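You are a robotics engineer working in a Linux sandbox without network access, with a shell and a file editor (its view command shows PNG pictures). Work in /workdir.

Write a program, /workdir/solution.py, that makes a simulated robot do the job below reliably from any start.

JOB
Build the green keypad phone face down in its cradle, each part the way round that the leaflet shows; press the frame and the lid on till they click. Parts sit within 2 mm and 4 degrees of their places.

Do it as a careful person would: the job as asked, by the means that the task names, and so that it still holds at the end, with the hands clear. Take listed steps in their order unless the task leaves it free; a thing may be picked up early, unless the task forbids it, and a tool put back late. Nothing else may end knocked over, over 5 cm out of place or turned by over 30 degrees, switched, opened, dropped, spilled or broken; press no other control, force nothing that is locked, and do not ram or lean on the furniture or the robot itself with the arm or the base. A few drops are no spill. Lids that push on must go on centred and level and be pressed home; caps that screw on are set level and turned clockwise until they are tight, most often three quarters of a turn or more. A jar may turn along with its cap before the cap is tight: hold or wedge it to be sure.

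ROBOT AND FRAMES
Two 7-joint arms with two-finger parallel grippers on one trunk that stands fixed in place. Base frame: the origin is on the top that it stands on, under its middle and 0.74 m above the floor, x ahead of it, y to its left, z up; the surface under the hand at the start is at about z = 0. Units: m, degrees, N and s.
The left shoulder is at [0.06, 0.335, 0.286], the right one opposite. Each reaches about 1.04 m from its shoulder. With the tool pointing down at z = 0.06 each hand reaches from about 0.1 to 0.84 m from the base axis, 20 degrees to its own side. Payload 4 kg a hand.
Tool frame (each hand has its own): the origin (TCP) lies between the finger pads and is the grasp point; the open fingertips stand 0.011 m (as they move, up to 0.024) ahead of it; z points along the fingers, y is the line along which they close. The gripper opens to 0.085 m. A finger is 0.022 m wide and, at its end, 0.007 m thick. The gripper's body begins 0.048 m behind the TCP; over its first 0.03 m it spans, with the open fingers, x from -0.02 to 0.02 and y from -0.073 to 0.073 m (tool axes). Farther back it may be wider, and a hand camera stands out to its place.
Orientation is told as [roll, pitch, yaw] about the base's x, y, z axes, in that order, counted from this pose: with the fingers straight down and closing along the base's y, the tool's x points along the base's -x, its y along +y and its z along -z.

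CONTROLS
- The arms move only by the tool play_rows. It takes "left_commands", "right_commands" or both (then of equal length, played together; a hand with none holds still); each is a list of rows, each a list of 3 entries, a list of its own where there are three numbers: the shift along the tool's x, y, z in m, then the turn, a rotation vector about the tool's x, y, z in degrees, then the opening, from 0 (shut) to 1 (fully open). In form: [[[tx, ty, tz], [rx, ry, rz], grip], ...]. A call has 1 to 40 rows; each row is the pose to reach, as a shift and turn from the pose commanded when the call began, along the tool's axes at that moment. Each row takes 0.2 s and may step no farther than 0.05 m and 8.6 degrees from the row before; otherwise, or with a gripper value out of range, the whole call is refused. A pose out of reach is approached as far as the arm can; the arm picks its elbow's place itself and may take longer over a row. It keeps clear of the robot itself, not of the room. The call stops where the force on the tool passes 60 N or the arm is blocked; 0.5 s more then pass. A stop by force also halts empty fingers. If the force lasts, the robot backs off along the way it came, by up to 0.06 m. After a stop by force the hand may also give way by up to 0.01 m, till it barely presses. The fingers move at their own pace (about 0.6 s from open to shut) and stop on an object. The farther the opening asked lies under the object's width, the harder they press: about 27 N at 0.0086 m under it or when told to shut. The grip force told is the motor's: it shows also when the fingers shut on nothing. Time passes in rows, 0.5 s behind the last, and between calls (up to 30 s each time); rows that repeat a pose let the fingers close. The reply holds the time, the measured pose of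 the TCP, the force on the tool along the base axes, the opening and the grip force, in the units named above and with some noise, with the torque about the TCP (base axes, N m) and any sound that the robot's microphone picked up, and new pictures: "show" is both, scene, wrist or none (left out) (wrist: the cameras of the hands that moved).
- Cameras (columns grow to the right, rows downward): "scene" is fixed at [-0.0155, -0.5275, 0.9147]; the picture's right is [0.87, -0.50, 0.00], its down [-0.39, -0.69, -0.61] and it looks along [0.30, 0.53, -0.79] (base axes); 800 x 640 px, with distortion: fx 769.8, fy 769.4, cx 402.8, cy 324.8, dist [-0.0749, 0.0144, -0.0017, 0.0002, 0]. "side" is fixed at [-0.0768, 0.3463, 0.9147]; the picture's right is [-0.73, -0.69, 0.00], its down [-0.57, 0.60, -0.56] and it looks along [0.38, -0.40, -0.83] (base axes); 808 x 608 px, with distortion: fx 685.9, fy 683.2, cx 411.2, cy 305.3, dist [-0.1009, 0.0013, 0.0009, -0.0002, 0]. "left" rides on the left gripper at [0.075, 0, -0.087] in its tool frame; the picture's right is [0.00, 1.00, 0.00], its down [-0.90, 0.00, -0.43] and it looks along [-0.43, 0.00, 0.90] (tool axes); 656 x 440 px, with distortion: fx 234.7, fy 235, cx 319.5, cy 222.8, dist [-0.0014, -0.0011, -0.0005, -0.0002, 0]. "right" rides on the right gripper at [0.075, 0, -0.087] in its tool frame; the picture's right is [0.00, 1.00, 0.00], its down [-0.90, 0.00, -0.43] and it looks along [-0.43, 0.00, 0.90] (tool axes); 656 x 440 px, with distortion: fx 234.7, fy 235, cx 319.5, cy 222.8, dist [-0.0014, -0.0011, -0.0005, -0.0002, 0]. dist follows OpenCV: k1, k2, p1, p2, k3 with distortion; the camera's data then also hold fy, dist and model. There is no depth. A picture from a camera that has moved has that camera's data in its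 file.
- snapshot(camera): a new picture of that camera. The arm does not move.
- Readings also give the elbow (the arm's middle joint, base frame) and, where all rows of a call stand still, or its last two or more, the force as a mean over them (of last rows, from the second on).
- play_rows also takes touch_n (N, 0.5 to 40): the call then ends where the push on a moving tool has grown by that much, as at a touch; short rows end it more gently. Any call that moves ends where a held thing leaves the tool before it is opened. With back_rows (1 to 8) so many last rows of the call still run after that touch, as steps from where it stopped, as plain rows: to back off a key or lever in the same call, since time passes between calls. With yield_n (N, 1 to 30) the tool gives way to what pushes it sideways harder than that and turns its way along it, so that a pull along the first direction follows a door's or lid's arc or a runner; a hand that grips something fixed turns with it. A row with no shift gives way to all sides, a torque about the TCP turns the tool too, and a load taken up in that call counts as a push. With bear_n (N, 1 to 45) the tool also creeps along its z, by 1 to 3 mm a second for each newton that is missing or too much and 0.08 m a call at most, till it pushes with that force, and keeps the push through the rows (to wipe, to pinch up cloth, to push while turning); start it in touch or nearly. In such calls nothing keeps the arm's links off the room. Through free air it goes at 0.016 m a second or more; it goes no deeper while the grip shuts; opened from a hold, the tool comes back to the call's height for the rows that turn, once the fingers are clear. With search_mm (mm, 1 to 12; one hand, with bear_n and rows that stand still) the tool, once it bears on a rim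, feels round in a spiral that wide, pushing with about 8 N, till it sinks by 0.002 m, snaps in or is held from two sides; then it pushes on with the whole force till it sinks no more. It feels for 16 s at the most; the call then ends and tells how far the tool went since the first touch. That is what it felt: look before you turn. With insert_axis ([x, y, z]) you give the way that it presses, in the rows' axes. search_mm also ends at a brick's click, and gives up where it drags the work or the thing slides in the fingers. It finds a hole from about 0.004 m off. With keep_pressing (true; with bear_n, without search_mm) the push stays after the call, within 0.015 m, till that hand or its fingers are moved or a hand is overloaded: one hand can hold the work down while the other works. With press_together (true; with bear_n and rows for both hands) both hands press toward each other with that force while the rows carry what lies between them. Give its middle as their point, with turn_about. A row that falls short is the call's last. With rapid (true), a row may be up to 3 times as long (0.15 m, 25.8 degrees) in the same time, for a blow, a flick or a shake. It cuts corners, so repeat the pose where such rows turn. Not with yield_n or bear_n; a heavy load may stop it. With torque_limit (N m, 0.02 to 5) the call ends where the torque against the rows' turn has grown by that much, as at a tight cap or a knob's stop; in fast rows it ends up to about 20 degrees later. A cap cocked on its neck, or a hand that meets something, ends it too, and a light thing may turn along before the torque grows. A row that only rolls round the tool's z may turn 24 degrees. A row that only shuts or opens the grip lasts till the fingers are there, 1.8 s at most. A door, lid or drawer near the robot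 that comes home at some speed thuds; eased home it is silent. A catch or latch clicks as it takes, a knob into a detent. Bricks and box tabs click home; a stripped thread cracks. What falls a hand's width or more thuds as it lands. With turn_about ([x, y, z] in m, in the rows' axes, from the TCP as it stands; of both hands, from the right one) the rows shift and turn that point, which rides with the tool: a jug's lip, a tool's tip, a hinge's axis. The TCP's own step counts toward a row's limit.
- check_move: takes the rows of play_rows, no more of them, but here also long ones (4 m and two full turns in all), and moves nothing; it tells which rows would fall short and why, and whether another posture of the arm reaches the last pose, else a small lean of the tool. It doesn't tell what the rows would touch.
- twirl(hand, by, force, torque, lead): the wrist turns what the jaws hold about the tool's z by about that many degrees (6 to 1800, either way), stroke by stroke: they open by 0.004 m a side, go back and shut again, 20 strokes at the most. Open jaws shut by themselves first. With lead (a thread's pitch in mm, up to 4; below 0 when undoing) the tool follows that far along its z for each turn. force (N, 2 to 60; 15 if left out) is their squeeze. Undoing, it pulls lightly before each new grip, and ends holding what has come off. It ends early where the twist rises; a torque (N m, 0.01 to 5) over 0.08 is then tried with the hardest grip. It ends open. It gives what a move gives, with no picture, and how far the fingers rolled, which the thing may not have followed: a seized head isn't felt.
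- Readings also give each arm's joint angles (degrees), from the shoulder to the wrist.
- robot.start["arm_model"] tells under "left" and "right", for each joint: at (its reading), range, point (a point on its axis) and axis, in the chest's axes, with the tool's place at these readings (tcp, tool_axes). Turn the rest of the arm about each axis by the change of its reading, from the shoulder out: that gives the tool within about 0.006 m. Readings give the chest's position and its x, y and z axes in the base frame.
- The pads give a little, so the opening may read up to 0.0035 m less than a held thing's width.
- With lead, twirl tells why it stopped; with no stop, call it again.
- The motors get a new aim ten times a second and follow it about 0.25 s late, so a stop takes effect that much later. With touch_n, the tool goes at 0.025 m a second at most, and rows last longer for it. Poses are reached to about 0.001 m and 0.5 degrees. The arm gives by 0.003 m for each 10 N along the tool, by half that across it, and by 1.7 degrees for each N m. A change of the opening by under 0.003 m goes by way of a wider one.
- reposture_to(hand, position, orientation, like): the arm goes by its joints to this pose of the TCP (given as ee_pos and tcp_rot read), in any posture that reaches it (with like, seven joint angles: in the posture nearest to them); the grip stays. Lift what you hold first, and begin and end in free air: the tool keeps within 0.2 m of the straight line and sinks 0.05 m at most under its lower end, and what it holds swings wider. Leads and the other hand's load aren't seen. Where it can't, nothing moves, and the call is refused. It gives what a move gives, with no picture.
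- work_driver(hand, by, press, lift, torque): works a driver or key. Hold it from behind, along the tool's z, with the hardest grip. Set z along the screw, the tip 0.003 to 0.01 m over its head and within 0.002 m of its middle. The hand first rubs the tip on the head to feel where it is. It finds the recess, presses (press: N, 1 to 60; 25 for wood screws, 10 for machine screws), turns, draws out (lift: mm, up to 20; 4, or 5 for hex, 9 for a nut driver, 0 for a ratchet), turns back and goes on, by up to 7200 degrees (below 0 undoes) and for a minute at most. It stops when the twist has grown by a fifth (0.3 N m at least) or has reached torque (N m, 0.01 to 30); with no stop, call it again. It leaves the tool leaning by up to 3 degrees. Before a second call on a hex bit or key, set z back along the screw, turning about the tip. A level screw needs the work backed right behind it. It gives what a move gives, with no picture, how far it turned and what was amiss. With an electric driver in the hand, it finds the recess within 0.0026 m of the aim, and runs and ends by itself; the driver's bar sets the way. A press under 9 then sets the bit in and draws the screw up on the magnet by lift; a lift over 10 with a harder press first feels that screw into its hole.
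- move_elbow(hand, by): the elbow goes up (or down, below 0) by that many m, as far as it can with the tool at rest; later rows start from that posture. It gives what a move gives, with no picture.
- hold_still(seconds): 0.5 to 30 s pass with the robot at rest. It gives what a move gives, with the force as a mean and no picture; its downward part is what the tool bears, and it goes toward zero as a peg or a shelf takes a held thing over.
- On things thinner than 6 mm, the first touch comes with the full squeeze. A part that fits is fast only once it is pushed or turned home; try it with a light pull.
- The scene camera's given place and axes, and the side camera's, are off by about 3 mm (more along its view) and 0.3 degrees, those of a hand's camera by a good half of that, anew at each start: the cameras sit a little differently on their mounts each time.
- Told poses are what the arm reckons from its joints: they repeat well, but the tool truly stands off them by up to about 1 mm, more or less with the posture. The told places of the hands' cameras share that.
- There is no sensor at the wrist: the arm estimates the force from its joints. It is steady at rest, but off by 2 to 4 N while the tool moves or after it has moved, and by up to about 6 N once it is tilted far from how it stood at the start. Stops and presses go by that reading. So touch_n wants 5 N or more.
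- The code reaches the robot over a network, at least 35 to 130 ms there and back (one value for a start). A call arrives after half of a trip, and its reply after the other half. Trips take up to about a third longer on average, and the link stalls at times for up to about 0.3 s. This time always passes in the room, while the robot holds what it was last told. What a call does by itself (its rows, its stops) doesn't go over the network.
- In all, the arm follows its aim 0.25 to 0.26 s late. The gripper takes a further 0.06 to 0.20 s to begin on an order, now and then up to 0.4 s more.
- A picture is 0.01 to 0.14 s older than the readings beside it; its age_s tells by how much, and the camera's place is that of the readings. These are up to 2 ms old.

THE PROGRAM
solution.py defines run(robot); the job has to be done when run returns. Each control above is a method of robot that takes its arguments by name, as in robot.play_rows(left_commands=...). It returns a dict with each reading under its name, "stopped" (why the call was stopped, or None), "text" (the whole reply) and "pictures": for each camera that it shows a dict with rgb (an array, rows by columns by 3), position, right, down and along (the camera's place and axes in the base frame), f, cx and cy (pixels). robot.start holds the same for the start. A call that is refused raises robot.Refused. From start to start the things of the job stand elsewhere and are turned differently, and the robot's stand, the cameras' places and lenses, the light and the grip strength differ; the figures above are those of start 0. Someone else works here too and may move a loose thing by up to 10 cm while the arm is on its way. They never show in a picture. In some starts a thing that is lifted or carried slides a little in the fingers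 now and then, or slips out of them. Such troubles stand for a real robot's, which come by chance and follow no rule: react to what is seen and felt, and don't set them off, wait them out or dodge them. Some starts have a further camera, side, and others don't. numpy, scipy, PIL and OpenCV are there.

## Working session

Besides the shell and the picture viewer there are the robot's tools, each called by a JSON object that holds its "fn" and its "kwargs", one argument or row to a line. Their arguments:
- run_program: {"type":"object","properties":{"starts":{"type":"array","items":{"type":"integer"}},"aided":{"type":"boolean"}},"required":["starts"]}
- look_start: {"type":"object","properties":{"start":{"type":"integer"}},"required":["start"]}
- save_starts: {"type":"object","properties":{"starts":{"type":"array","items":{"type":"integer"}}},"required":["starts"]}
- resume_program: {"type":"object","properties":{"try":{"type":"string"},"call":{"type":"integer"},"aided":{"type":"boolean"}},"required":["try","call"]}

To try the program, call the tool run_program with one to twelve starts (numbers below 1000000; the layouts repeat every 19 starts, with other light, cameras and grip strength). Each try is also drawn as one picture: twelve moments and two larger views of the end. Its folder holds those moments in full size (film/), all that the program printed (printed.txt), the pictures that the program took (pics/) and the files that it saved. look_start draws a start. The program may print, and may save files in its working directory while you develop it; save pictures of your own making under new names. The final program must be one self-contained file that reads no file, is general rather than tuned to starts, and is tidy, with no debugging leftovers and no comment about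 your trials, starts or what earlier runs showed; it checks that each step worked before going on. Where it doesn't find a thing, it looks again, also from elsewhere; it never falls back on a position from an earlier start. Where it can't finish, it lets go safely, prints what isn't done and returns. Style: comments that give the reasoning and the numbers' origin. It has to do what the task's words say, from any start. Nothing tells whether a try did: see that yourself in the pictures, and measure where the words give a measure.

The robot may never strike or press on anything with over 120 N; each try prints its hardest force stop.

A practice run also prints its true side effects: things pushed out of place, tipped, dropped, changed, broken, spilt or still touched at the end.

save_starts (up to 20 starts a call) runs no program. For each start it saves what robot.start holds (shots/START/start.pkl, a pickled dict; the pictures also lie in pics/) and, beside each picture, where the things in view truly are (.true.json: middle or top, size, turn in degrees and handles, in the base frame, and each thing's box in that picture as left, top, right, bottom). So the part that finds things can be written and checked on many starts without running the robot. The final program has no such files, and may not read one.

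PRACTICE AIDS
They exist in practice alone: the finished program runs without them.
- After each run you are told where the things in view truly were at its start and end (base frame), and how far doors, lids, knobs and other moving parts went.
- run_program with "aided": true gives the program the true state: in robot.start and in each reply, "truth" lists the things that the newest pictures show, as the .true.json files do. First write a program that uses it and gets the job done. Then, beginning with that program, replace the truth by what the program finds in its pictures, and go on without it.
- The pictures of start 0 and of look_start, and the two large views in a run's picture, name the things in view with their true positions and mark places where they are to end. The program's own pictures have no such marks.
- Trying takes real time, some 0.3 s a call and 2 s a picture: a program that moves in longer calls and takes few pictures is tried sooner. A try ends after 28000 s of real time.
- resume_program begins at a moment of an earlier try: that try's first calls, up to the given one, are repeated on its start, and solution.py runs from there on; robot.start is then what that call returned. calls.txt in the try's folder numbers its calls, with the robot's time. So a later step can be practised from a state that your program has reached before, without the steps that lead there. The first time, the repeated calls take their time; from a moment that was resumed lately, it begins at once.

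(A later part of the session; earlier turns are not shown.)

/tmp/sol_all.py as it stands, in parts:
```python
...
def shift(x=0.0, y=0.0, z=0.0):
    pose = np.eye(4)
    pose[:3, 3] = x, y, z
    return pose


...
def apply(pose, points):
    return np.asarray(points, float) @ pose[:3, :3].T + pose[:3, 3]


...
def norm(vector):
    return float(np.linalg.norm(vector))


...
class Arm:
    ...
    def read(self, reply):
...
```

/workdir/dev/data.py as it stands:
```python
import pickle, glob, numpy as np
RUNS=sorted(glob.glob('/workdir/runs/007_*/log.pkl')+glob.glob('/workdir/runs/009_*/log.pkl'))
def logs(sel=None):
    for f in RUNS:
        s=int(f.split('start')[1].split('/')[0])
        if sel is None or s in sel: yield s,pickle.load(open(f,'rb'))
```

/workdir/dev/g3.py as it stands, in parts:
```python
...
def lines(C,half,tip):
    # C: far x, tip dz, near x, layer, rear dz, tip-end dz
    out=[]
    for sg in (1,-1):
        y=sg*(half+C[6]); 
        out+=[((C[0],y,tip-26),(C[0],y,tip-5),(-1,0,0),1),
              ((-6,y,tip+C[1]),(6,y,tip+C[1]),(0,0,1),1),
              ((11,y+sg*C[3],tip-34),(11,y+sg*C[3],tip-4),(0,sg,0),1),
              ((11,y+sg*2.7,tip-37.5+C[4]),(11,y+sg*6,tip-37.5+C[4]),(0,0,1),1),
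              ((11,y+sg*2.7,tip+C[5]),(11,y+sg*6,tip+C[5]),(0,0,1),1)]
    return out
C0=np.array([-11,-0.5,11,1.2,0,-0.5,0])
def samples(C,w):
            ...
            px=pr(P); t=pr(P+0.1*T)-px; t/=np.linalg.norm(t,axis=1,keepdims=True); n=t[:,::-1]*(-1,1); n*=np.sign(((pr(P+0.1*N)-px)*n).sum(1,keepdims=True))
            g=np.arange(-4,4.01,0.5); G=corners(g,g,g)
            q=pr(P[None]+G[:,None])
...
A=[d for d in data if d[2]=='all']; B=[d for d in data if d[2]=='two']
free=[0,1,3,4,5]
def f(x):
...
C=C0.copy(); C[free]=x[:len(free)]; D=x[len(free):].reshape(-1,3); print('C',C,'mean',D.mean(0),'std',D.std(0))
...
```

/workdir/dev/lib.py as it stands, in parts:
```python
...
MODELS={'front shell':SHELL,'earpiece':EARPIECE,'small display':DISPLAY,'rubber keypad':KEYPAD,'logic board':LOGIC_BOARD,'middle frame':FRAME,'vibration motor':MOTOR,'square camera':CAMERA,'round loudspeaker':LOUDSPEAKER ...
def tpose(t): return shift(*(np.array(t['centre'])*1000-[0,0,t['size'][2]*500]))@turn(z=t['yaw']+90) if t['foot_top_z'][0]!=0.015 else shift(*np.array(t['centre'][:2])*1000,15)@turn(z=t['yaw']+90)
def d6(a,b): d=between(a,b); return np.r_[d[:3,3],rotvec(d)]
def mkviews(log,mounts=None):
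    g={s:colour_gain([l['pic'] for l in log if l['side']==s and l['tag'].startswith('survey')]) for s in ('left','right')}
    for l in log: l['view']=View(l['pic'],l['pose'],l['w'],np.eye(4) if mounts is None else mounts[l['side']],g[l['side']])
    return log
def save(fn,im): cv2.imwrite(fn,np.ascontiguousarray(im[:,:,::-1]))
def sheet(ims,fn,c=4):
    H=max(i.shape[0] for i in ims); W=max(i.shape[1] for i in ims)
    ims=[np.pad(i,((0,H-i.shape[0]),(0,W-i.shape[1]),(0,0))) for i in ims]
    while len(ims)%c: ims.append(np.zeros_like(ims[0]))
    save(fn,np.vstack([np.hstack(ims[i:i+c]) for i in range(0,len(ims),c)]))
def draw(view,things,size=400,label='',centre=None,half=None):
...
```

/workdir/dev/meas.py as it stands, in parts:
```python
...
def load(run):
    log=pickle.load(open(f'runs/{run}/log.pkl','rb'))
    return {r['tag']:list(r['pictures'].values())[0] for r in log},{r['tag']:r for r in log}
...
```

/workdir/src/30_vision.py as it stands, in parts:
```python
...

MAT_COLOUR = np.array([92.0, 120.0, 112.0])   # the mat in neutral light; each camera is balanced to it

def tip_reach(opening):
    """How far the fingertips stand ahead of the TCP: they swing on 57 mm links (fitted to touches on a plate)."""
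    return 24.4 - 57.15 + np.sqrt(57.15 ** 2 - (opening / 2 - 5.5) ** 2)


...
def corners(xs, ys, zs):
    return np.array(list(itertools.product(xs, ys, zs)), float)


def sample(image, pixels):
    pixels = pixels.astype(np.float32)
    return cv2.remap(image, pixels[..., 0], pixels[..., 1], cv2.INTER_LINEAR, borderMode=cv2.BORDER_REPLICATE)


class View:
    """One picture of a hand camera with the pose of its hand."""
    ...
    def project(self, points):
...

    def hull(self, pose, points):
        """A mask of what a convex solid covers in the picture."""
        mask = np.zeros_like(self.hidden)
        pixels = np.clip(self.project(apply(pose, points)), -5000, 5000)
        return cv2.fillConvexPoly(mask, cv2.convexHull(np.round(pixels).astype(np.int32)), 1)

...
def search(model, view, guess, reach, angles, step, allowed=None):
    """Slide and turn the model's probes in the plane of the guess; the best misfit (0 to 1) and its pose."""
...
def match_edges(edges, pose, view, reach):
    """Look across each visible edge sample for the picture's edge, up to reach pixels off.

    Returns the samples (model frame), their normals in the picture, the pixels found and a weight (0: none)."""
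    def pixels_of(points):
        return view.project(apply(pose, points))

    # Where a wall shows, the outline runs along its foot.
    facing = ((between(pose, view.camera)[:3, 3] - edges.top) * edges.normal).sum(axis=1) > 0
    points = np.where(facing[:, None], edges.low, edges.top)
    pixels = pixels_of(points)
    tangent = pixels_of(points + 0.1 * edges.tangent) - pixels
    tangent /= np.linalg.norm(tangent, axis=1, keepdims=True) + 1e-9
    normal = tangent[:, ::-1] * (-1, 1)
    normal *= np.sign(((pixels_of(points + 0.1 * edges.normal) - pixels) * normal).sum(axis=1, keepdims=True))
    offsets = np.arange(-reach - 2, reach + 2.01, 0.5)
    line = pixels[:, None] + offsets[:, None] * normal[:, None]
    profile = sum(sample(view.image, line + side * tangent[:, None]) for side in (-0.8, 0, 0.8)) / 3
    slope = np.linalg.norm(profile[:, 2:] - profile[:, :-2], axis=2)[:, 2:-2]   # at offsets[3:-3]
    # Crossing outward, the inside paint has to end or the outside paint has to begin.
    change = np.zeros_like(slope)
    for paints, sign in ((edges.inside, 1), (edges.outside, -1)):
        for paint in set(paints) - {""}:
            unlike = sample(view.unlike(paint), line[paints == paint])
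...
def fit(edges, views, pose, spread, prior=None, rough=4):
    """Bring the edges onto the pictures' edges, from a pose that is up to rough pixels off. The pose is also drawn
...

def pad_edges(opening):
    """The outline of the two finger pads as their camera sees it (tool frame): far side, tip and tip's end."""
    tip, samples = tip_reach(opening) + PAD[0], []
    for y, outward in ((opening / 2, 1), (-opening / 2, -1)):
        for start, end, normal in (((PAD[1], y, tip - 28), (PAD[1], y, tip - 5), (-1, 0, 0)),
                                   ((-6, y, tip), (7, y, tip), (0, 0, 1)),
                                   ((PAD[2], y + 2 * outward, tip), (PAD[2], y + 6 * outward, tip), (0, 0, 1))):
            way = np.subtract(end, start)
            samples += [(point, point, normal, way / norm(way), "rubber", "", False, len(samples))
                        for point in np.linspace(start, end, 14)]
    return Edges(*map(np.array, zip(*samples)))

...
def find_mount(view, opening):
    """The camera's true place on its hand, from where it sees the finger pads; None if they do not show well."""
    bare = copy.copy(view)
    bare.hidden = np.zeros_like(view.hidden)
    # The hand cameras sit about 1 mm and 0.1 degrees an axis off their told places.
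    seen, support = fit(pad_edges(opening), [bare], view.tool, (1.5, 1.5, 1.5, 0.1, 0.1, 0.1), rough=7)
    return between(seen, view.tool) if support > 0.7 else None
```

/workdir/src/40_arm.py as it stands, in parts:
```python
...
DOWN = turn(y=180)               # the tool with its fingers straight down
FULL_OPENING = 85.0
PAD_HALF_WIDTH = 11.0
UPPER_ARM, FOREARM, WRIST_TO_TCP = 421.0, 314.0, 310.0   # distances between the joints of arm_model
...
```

View /workdir/out/a.png

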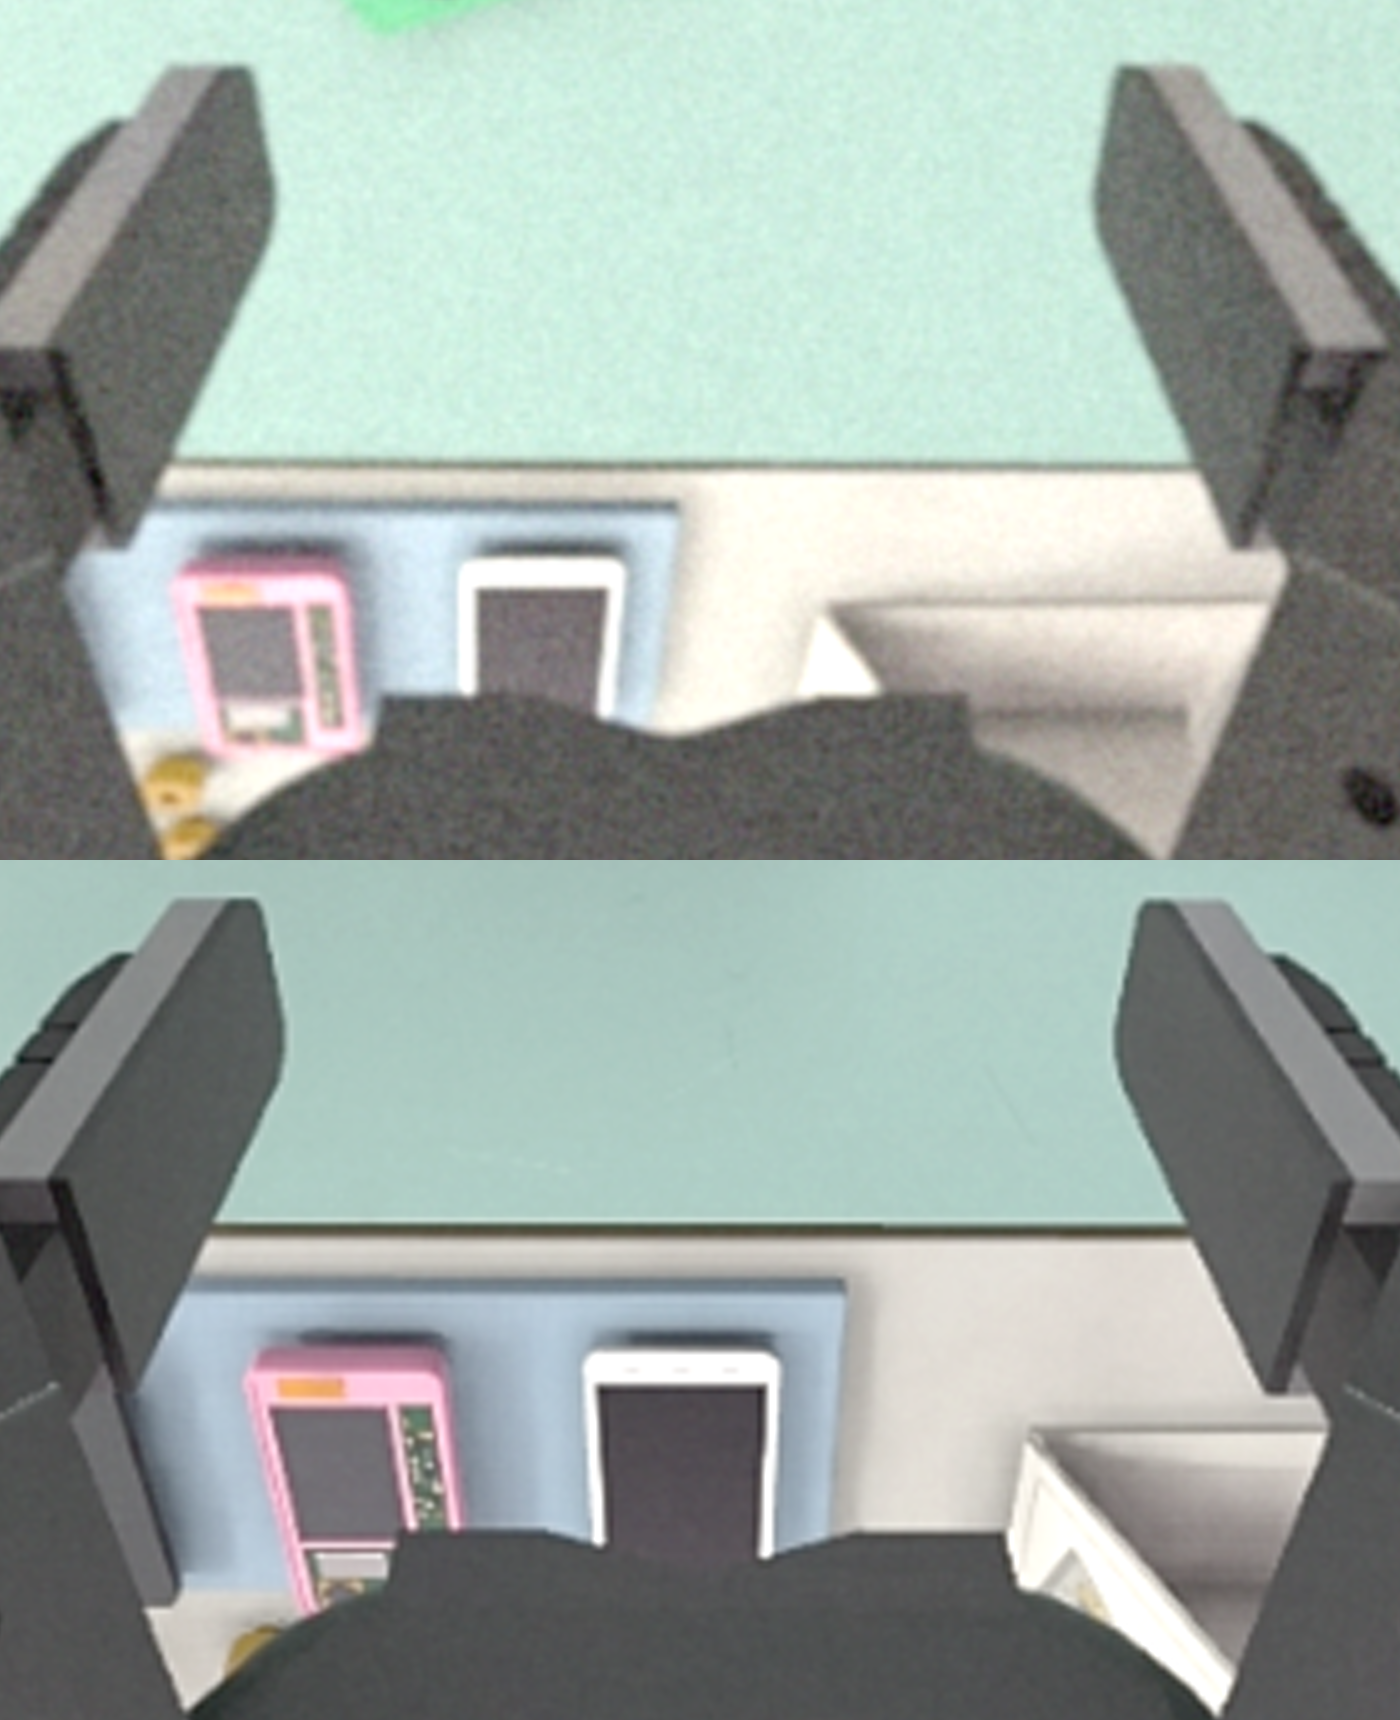

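```bash
cd /workdir; python - <<'EOF'
s=open('dev/g3.py').read()
s=s.replace("""((11,y+sg*2.7,tip+C[5]),(11,y+sg*6,tip+C[5]),(0,0,1),1)]""","""((C[2],sg*9,C[5]),(C[2],sg*14,C[5]),(0,0,1),1)]""")
s=s.replace("C0=np.array([-11,-0.5,11,1.2,0,-0.5,0])","C0=np.array([-10,-0.45,12,2.0,0.46,-50,0])").replace("free=[0,1,3,4,5]","free=[0,1,2,3,4,5]").replace("g=np.arange(-4,4.01,0.5)","g=np.arange(-5,5.01,0.4)")
open('dev/g3.py','w').write(s)
EOF
python dev/g3.py
```

```text
C [ -9.94  -0.33  10.83   2.08   0.66 -48.8    0.  ] mean [-0.05 -0.53 -0.25] std [1.23 1.18 1.64]
res [-0.01 -0.04 -0.02  0.   -0.    0.    0.03  0.03  0.05  0.  ] [0.11 0.14 0.07 0.29 0.15 0.07 0.19 0.11 0.34 0.13]
1 left [ 0.03 -2.01  0.  ] [0.   0.01 0.  ] [28. 23. 17. 12. 25. 25. 26. 18. 17. 25.]
1 right [-0.33 -0.39 -1.32] [ 0.01 -0.02  0.  ] [36. 35. 18. 17. 46. 29. 28. 18. 20. 36.]
12 left [-0.2   0.61  1.12] [-0.01  0.    0.01] [37. 37. 26. 23. 27. 29. 32. 25. 18. 31.]
12 right [-1.51 -1.91 -2.1 ] [ 0.05 -0.03 -0.07] [25. 26. 15. 14. 33. 33. 36. 14. 17. 34.]
15 left [ 0.31 -0.72  2.56] [-0.01 -0.    0.01] [37. 43. 28. 19. 25. 29. 32. 26. 21. 28.]
15 right [-2.35 -0.77  1.13] [ 0.    0.   -0.01] [46. 37. 18. 19. 73. 41. 38. 18. 22. 56.]
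18 left [-1.01 -0.18 -0.45] [-0.   -0.01  0.  ] [37. 21. 27. 22. 15. 47. 36. 27. 25. 34.]
18 right [-1.    0.01  1.32] [ 0.01 -0.   -0.01] [33. 32. 15. 22. 41. 35. 37. 15. 17. 26.]
4 left [ 2.15 -0.85 -0.99] [ 0.01 -0.   -0.  ] [28. 15. 18. 17. 33. 39. 28. 19. 18. 35.]
4 right [-0.42 -2.59 -0.75] [ 0.01 -0.01 -0.02] [33. 33. 16. 17. 36. 42. 34. 17. 18. 33.]
8 left [ 0.8   0.25 -1.05] [-0.02 -0.    0.07] [29. 25. 20. 15. 25. 25. 21. 19. 17. 24.]
8 right [-0.78 -0.84 -1.69] [ 0.   -0.01 -0.  ] [32. 33. 17. 14. 40. 28. 27. 17. 23. 34.]
0 left [1.19 2.74 1.56] [0.01 0.02 0.  ] [48. 46. 23. 17. 25. 34. 30. 24. 20. 24.]
0 right [ 2.88 -0.09 -2.97] [ 0.02 -0.   -0.01] [43. 56. 20. 16. 48. 34. 29. 20. 21. 41.]
10 left [-0.54 -0.5   1.11] [ 0.   -0.   -0.01] [42. 32. 24. 24. 31. 35. 26. 24. 29. 24.]
10 right [ 0.28  0.87 -1.93] [ 0.   -0.02 -0.  ] [35. 37. 18. 20. 46. 33. 29. 18. 20. 35.]
14 left [ 0.32 -2.24  0.47] [0.   0.01 0.01] [40. 43. 23. 21. 29. 28. 29. 21. 25. 32.]
14 right [-2.17  0.39  0.82] [-0.01 -0.01  0.01] [41. 42. 21. 20. 66. 35. 18. 20. 21. 53.]
23 left [0.6  0.43 1.01] [-0.03  0.    0.04] [29. 17. 24. 16. 16. 37. 29. 23. 22. 29.]
23 right [ 1.34 -2.27 -4.25] [ 0.02 -0.02 -0.02] [39. 38. 18. 19. 43. 48. 46. 17. 19. 46.]
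31 left [-0.49 -1.45  0.56] [-0.   -0.    0.01] [29. 30. 19. 16. 15. 23. 27. 18. 17. 25.]
31 right [-2.14 -1.42  0.73] [-0.   -0.01 -0.02] [36. 48. 18. 18. 59. 50. 53. 18. 21. 53.]
5 left [ 0.68 -0.45  1.23] [-0.01  0.01  0.01] [46. 51. 27. 21. 28. 35. 35. 26. 25. 30.]
5 right [ 0.28 -0.42 -2.08] [ 0.   -0.01 -0.  ] [34. 31. 16. 18. 45. 27. 41. 16. 18. 36.]
9 left [-0.09  1.18 -1.94] [-0.01 -0.    0.01] [38. 45. 24. 21. 28. 31. 23. 24. 26. 30.]
9 right [ 0.75 -1.07  1.53] [ 0.06 -0.02 -0.11] [29. 29. 13. 14. 36. 37. 39. 13. 14. 29.]
```

```bash
cd /workdir; python - <<'EOF'
s=open('src/30_vision.py').read()
s=s[:s.index('def pad_edges')]+'''def find_mount(views):
    """The camera's true place on its hand as seen from its told one, from views with the fingers wide open.

    The hand stands still in its camera's pictures, so in their mean it is sharp against a blur. Five of its edges
    on each side (tool frame, dark on the inside) are slid until they lie on the strongest contrast."""
    tip, samples = tip_reach(FULL_OPENING), []
    for side in (1, -1):
        y = side * FULL_OPENING / 2
        for start, end, outward in (
                ((-10, y, tip - 26), (-10, y, tip - 5), (-1, 0, 0)),                            # pad's far edge
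                ((-6, y, tip - 0.3), (6, y, tip - 0.3), (0, 0, 1)),                             # its tip
                ((11, y + 2 * side, tip - 34), (11, y + 2 * side, tip - 4), (0, side, 0)),      # rubber on metal
                ((11, y + 3 * side, tip - 36.8), (11, y + 6 * side, tip - 36.8), (0, 0, 1)),    # metal's rear end
                ((10.8, 9 * side, -48.8), (10.8, 14 * side, -48.8), (0, 0, 1))):                # the body's front
            samples += [(point, np.subtract(end, start) / 100, outward) for point in np.linspace(start, end, 10)]
    points, tangents, normals = map(np.array, zip(*samples))
    view, grey = views[0], np.mean([view.image.mean(axis=2) for view in views], axis=0)
    across = view.frame_edge(view.tool, points, tangents, normals)[2]
    offset = np.zeros(3)
    for step in (0.55, 0.12, 0.03):   # the first grid spans 5.5 mm each way, over three times the usual error
        trials = offset + corners(*[np.arange(-10, 11) * step] * 3)
        pixels = view.project(apply(view.tool, points + trials[:, None]))
        contrast = sample(grey, pixels + 0.8 * across) - sample(grey, pixels - 0.8 * across)
        offset = trials[(np.sign(contrast) * np.sqrt(abs(contrast))).mean(axis=1).argmax()]
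    return shift(*-offset)
'''
s=s.replace('''    def hull(self, pose, points):''','''    def frame_edge(self, pose, points, tangents, normals):
        """Where edge samples lie in the picture, and the directions along and outward there."""
        pixels, ahead, outside = (self.project(apply(pose, points + 0.1 * step)) for step in (0, tangents, normals))
        lengthwise = (ahead - pixels) / (np.linalg.norm(ahead - pixels, axis=1, keepdims=True) + 1e-9)
        across = lengthwise[:, ::-1] * (-1, 1)
        return pixels, lengthwise, across * np.sign(((outside - pixels) * across).sum(axis=1, keepdims=True))

    def hull(self, pose, points):''')
s=s.replace('''    pixels = pixels_of(points)
    tangent = pixels_of(points + 0.1 * edges.tangent) - pixels
    tangent /= np.linalg.norm(tangent, axis=1, keepdims=True) + 1e-9
    normal = tangent[:, ::-1] * (-1, 1)
    normal *= np.sign(((pixels_of(points + 0.1 * edges.normal) - pixels) * normal).sum(axis=1, keepdims=True))
''','''    pixels, tangent, normal = view.frame_edge(pose, points, edges.tangent, edges.normal)
''')
s=s.replace('''MAT_COLOUR =''','''FULL_OPENING = 85.0
MAT_COLOUR =''',1)
open('src/30_vision.py','w').write(s)
s=open('src/40_arm.py').read()
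s=s.replace("FULL_OPENING = 85.0\n","")
open('src/40_arm.py','w').write(s)
s=open('dev/lib.py').read()
s=s.replace("""def mkviews(log,mounts=None):
""","""def mkviews(log,mounts=True):
""").replace("""    for l in log: l['view']=View(l['pic'],l['pose'],l['w'],np.eye(4) if mounts is None else mounts[l['side']],g[l['side']])
""","""    M={s:find_mount([View(l['pic'],l['pose'],l['w'],np.eye(4),g[s]) for l in log if l['side']==s and l['tag'].startswith('survey')]) if mounts else np.eye(4) for s in g}
    for l in log: l['view']=View(l['pic'],l['pose'],l['w'],M[l['side']],g[l['side']]); l['mount']=M[l['side']]
""")
open('dev/lib.py','w').write(s)
EOF
cat > dev/g4.py <<'EOF'
from lib import *
D=pickle.load(open('out/mounts.pkl','rb')); E=[]
rows=collections.defaultdict(list); res=collections.defaultdict(list)
for s,log in logs():
    t0=time.time(); mkviews(log)
    for side in ('left','right'): E.append(next(l for l in log if l['side']==side)['mount'][:3,3]+D[s,side])
    tags={l['tag']:l for l in log}
    for n,m in MODELS.items():
        if n not in tags or n+'/side' not in tags or n in('middle frame','battery lid') and tags[n]['truth'][n]['foot_top_z'][0]>0.0005+0*1 and 0: continue
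        l=tags[n]; T=tpose(l['truth'][n]); vs=[l['view'],tags[n+'/side']['view']]
        c,p=search(m,vs[0],T,6,np.arange(-4,5,2),0.5 if m.small else 1.0)
        loose=n in('middle frame','battery lid')
        p,sup=fit(m.edges,vs,p,(5,5,3,0.2,0.2,5) if not loose else (5,5,5,5,5,5),rough=6 if loose else 4)
        if not loose:
            d=d6(T,p); rows[n].append(np.r_[p[:3,3]-T[:3,3],d[3:],sup,c]); rows[s,l['side']].append(p[:3,3]-T[:3,3])
        if sup>0.5:
          for v in vs:
            P,N,F,W,x=match_edges(m.edges,p,v,2); q=v.project(apply(p,P)); r=((F-q)*N).sum(1)
            nn=m.edges.normal[x['index']]
            k=((v.project(apply(p,P+0.1*nn))-q)*N).sum(1)/0.1
            for i in range(len(P)):
                dirn='+u' if nn[i,0]>0.9 else '-u' if nn[i,0]<-0.9 else '+v' if nn[i,1]>0.9 else '-v' if nn[i,1]<-0.9 else 'c'
                f=x['facing'][i]; res[n,min(x['face'][i],2 if n in('rubber keypad','battery lid') else 9),dirn,0 if f==0 else 1 if f<1 else 2 if f<3 else 3].append((r[i]/k[i],W[i]))
print('mount diff',np.mean(E,0),np.std(E,0))
for k,v in rows.items():
    if isinstance(k,str): print('%-18s'%k,np.mean(v,0),np.std(v,0))
for k,v in rows.items():
    if not isinstance(k,str) and len(v)>3: print(k,np.mean(v,0),np.std(v,0),end=' ; ')
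pickle.dump(dict(res),open('out/res.pkl','wb'))
EOF
python dev/g4.py; cat > dev/g5.py <<'EOF'
import pickle,numpy as np,collections
res=pickle.load(open('out/res.pkl','rb')); out=collections.defaultdict(list)
for k in sorted(res):
    a=np.array(res[k]); g=a[:,1]>0.1
    if k[2]=='c' and k[0] not in('round loudspeaker','square camera') or len(a)<25: continue
    r=a[g,0] if g.any() else np.zeros(1)
    out[k[:2]].append('%s%s %+.2f~%.2f/%d'%(k[2],['','f','F','FF'][k[3]],np.median(r),1.48*np.median(abs(r-np.median(r))),9.99*g.mean()))
for k,v in out.items(): print(k[0][-9:],k[1],' | '.join(v))
EOF
echo; python dev/g5.py
```

```text
mount diff [-0.14  0.01  0.1 ] [0.04 0.02 0.04]
front shell        [ 1.62 -0.12  0.19 -0.03  0.09 -0.06  0.63  0.13] [1.03 1.24 1.04 0.06 0.13 0.44 0.09 0.03]
earpiece           [-0.21 -0.35 -0.1   0.01 -0.04 -0.26  0.83  0.24] [1.32 1.08 0.83 0.04 0.02 0.85 0.03 0.02]
small display      [ 0.32 -0.03 -0.16 -0.06  0.07 -0.08  0.88  0.1 ] [0.9  0.9  0.94 0.04 0.09 0.38 0.05 0.01]
rubber keypad      [ 0.53  0.37  0.14 -0.04 -0.07 -0.04  0.9   0.15] [0.74 0.65 0.97 0.02 0.06 0.29 0.03 0.03]
logic board        [ 0.22 -0.49  0.53 -0.05 -0.23 -0.25  0.9   0.03] [1.46 1.23 1.13 0.05 0.15 0.3  0.06 0.02]
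vibration motor    [-0.12 -0.23 -0.02  0.01 -0.04 -0.1   0.94  0.14] [1.29 1.22 0.83 0.03 0.02 0.32 0.04 0.03]
square camera      [-0.03 -0.18  1.44  0.01 -0.02 -0.2   0.79  0.35] [1.46 1.07 0.76 0.01 0.02 0.8  0.08 0.04]
round loudspeaker  [ 0.07 -0.55 -0.26  0.01 -0.05  4.95  0.84  0.11] [1.07 1.11 0.75 0.02 0.04 7.55 0.06 0.02]
slim battery       [-0.57 -0.47  0.11 -0.03  0.08 -0.08  0.88  0.06] [1.43 1.11 0.54 0.04 0.15 0.36 0.04 0.01]
(1, 'left') [ 0.97 -2.45  0.  ] [0.62 0.14 0.44] ; (12, 'left') [ 0.48 -0.68  0.87] [0.6  0.32 0.64] ; (12, 'right') [-0.81  0.15  0.74] [0.53 0.31 0.43] ; (15, 'left') [ 1.46 -1.28  0.45] [0.75 0.23 0.62] ; (18, 'left') [ 1.89 -0.5  -0.02] [0.54 0.39 0.94] ; (4, 'left') [-2.14 -0.45  0.9 ] [0.52 0.18 0.87] ; (8, 'left') [-0.25  0.89  0.36] [0.53 0.25 0.57] ; (0, 'left') [-0.87  1.63  0.19] [1.03 0.27 1.12] ; (10, 'left') [ 1.76  0.4  -0.06] [0.59 0.53 0.92] ; (14, 'left') [ 0.15 -2.25 -0.68] [0.95 0.54 0.75] ; (23, 'left') [-0.85  0.01  0.21] [0.46 0.09 0.47] ; (31, 'left') [ 1.35 -0.96  0.19] [0.47 0.22 0.25] ; (31, 'right') [-0.56 -0.27  1.4 ] [0.91 0.49 1.01] ; (5, 'left') [-0.2  -0.78 -0.53] [0.5  0.36 0.4 ] ; (9, 'left') [-1.59 -0.19  0.02] [1.17 0.32 0.55] ; 
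ttery lid 0 +u +0.15~0.27/9 | +uf +0.09~0.22/9 | +uF +0.18~0.44/9 | +uFF -0.00~0.31/9 | +v -0.03~0.18/9 | +vF -0.98~0.47/8 | +vFF -0.04~0.60/9 | -u -0.09~0.17/9 | -uF -0.07~0.43/9 | -v -0.01~0.23/9 | -vF -0.30~0.43/9 | -vFF -0.33~0.44/9
ttery lid 1 +u -0.23~0.33/9 | +v +0.23~0.22/9 | -u +0.69~0.34/9 | -v +0.12~0.22/9
ttery lid 2 +u +0.15~0.21/9 | +v -0.06~0.22/9 | -u +0.22~0.26/9 | -v +0.06~0.22/9
earpiece 0 +u -0.02~0.17/5 | +uF -0.12~0.24/3 | +v -0.04~0.10/9 | +vF -0.24~0.12/9 | -u +0.00~0.33/8 | -uf +0.07~0.22/8 | -v -0.07~0.15/9 | -vF -0.23~0.07/9
earpiece 1 +u -0.24~0.18/9 | +v -0.22~0.23/9 | -u -0.18~0.15/9 | -v -0.19~0.24/9
ont shell 0 +uf -0.07~0.61/9 | +v -0.07~0.24/9 | +vF -0.48~0.85/9 | -u +0.15~0.51/9 | -v -0.21~0.44/9 | -vF -0.21~0.46/9
ont shell 1 +u +0.37~0.33/8 | +v +0.22~0.28/9 | -u +0.21~0.31/9 | -v +0.59~0.25/9
ont shell 2 +u +0.28~0.33/9 | +v +0.27~0.28/9 | -u -0.34~1.31/9 | -v +0.50~0.41/9
gic board 0 +uf +0.18~0.30/9 | +v +0.03~0.17/9 | -u -0.21~0.27/9 | -v +0.09~0.14/9 | -vf -0.03~0.22/9
gic board 1 +u -0.05~0.32/9 | +v +0.26~0.21/9 | -u -0.07~0.13/9 | -v +0.03~0.27/9
gic board 2 +u -0.33~0.41/9 | +v -0.08~0.14/9 | -u +0.28~0.28/9 | -v -0.03~0.14/9
dle frame 0 +u -0.10~0.22/9 | +uf -0.07~0.22/9 | +uF -0.08~0.29/9 | +v +0.01~0.14/9 | +vF -0.12~0.17/9 | -u -0.03~0.31/9 | -v +0.00~0.18/9 | -vF -0.03~0.27/8
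dle frame 1 +u +0.29~0.36/9 | +v -0.08~0.20/9 | -u -0.56~0.52/9 | -v -0.22~0.14/9
dle frame 2 +u +0.30~0.27/9 | +v -0.23~0.15/9 | -u -0.58~0.52/9 | -v -0.19~0.15/9
dle frame 3 +u +0.31~0.34/9 | +v -0.22~0.16/9 | -u -0.66~0.57/9 | -v -0.06~0.14/9
udspeaker 0 +uF -0.41~0.49/8 | +uFF -0.41~0.16/9 | +v -0.21~0.18/7 | +vf -0.70~0.52/9 | +vF -0.37~0.26/8 | +vFF -0.40~0.11/9 | -u -0.34~0.13/8 | -v -0.31~0.21/9 | -vf -0.97~0.30/9 | -vF -1.28~0.25/6 | -vFF -0.44~0.07/8 | c -0.29~0.17/8 | cf -0.83~0.41/9 | cF -0.63~0.54/6 | cFF -0.47~0.11/9
udspeaker 1 +u -0.14~0.17/9 | +v -0.11~0.13/9 | -u -0.18~0.26/9 | -v -0.15~0.14/9 | c -0.16~0.16/9
er keypad 0 +uF -0.64~0.37/9 | +v -0.03~0.11/9 | +vF -0.75~0.18/9 | -u -0.06~0.18/9 | -v +0.03~0.11/9 | -vF -0.39~0.35/9
er keypad 1 +u -0.05~0.13/9 | +v +0.01~0.13/9 | -u -0.10~0.20/9 | -v -0.02~0.15/9
er keypad 2 +u -0.22~0.18/9 | +v -0.22~0.14/9 | -u -0.23~0.19/9 | -v -0.25~0.15/9
m battery 0 +v +0.01~0.10/9 | +vF +0.07~0.21/8 | -u +0.18~0.44/9 | -v +0.03~0.10/9 | -vF -0.05~0.24/8
m battery 1 +u -0.11~0.17/9 | +v -0.62~0.48/9 | -u -0.13~0.19/9 | -v -0.66~0.35/9
l display 0 +uF +0.02~0.23/9 | +v -0.15~0.19/9 | +vF -1.05~0.21/9 | -u -0.12~0.30/9 | -v -0.06~0.11/9 | -vF -0.19~0.27/9
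l display 1 +u -0.04~0.14/9 | +v -0.03~0.21/9 | -u +0.11~0.20/9 | -v -0.07~0.21/9
re camera 0 +u -0.38~0.51/9 | +uF -0.36~0.61/9 | +v -0.05~0.27/9 | +vF -0.33~0.43/9 | -u -0.36~0.44/9 | -uf -0.20~0.21/9 | -uF -0.33~0.62/9 | -v -0.13~0.32/9 | -vF -0.27~0.16/9
re camera 1 +uF -0.27~0.25/9 | +v -0.10~0.22/9 | +vf +0.02~0.18/9 | -u -0.20~0.23/9 | -uf -0.01~0.21/9 | -v +0.06~0.12/9 | -vf +0.06~0.16/9 | c -0.16~0.27/9 | cf +0.01~0.14/9 | cF -0.11~0.19/9
ion motor 0 +uF -0.13~0.19/9 | +uFF +0.17~0.32/9 | +v +0.14~0.25/9 | +vFF -0.01~0.14/9 | -u -0.15~0.21/9 | -uf -0.10~0.16/9 | -v +0.07~0.15/9 | -vF -0.20~0.23/9
ion motor 1 +u -0.28~0.25/9 | +v -0.09~0.11/9 | -u +0.03~0.19/9 | -v -0.04~0.06/9
```

```bash
cd /workdir; cat > dev/g6.py <<'EOF'
from lib import *
ims=[]
for s,log in logs([4,15]):
    mkviews(log); tags={l['tag']:l for l in log}
    for n in ('square camera','round loudspeaker','earpiece','vibration motor'):
        m=MODELS[n]; l=tags[n]; T=tpose(l['truth'][n]); vs=[l['view'],tags[n+'/side']['view']]
        c,p=search(m,vs[0],T,6,np.arange(-4,5,2),0.5); p,sup=fit(m.edges,vs,p,(5,5,3,0.2,0.2,5))
        for v in ([tags[n+'/low']['view']] if n+'/low' in tags else [vs[0]])+[vs[1]]:
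            ims.append(draw(v,[(m,p)],330,n))
sheet(ims,'out/a.png',4)
EOF
python dev/g6.py
```

```text
Traceback (most recent call last):
  File "/workdir/dev/g6.py", line 6, in <module>
    m=MODELS[n]; l=tags[n]; T=tpose(l['truth'][n]); vs=[l['view'],tags[n+'/side']['view']]
                   ~~~~^^^
KeyError: 'vibration motor'
```

View /workdir/out/a.png

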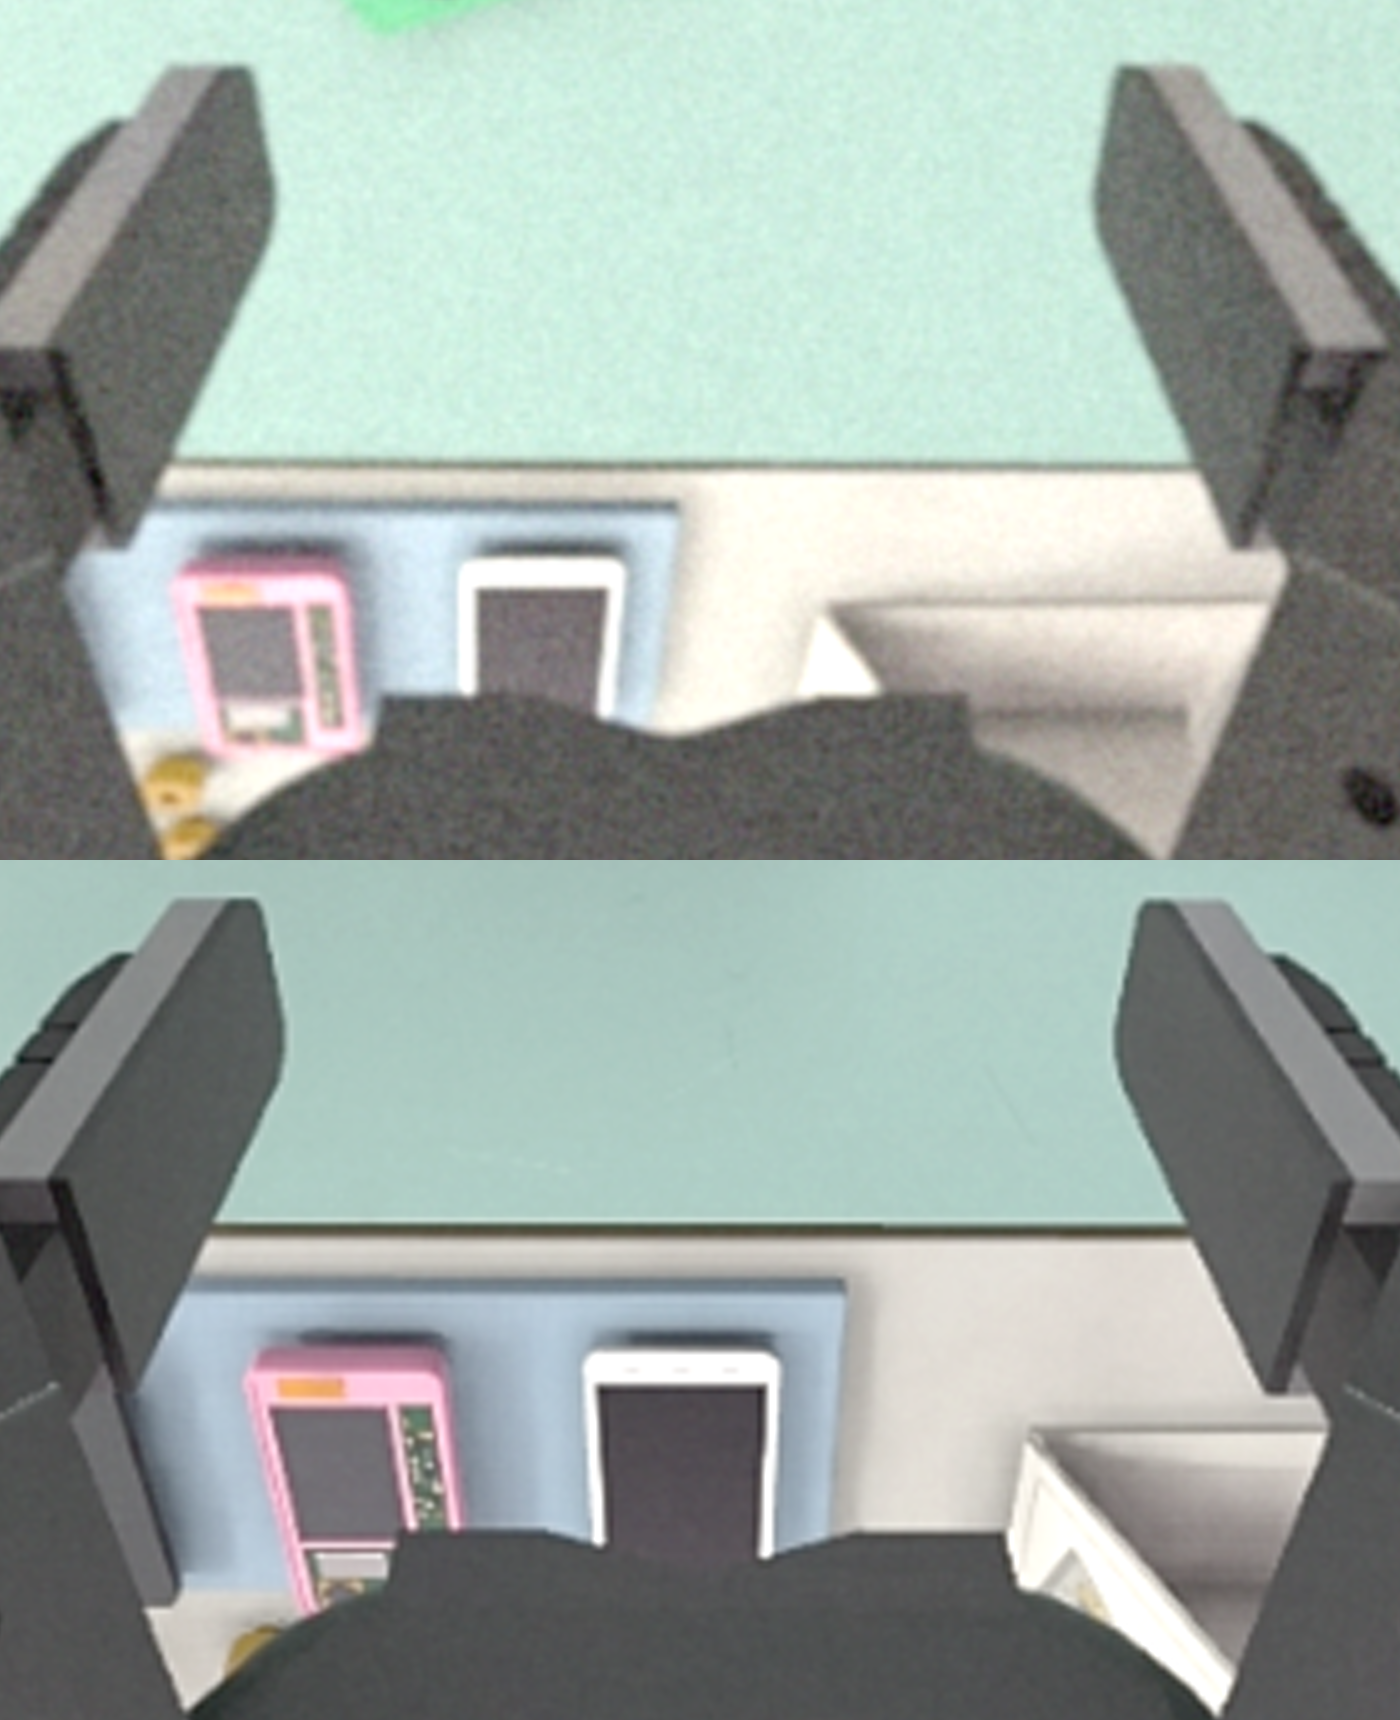

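```bash
cd /workdir; rm out/a.png; sed -i 's/logs(\[4,15\])/logs([0,15])/' dev/g6.py; python dev/g6.py
```

```text
(no output)
```

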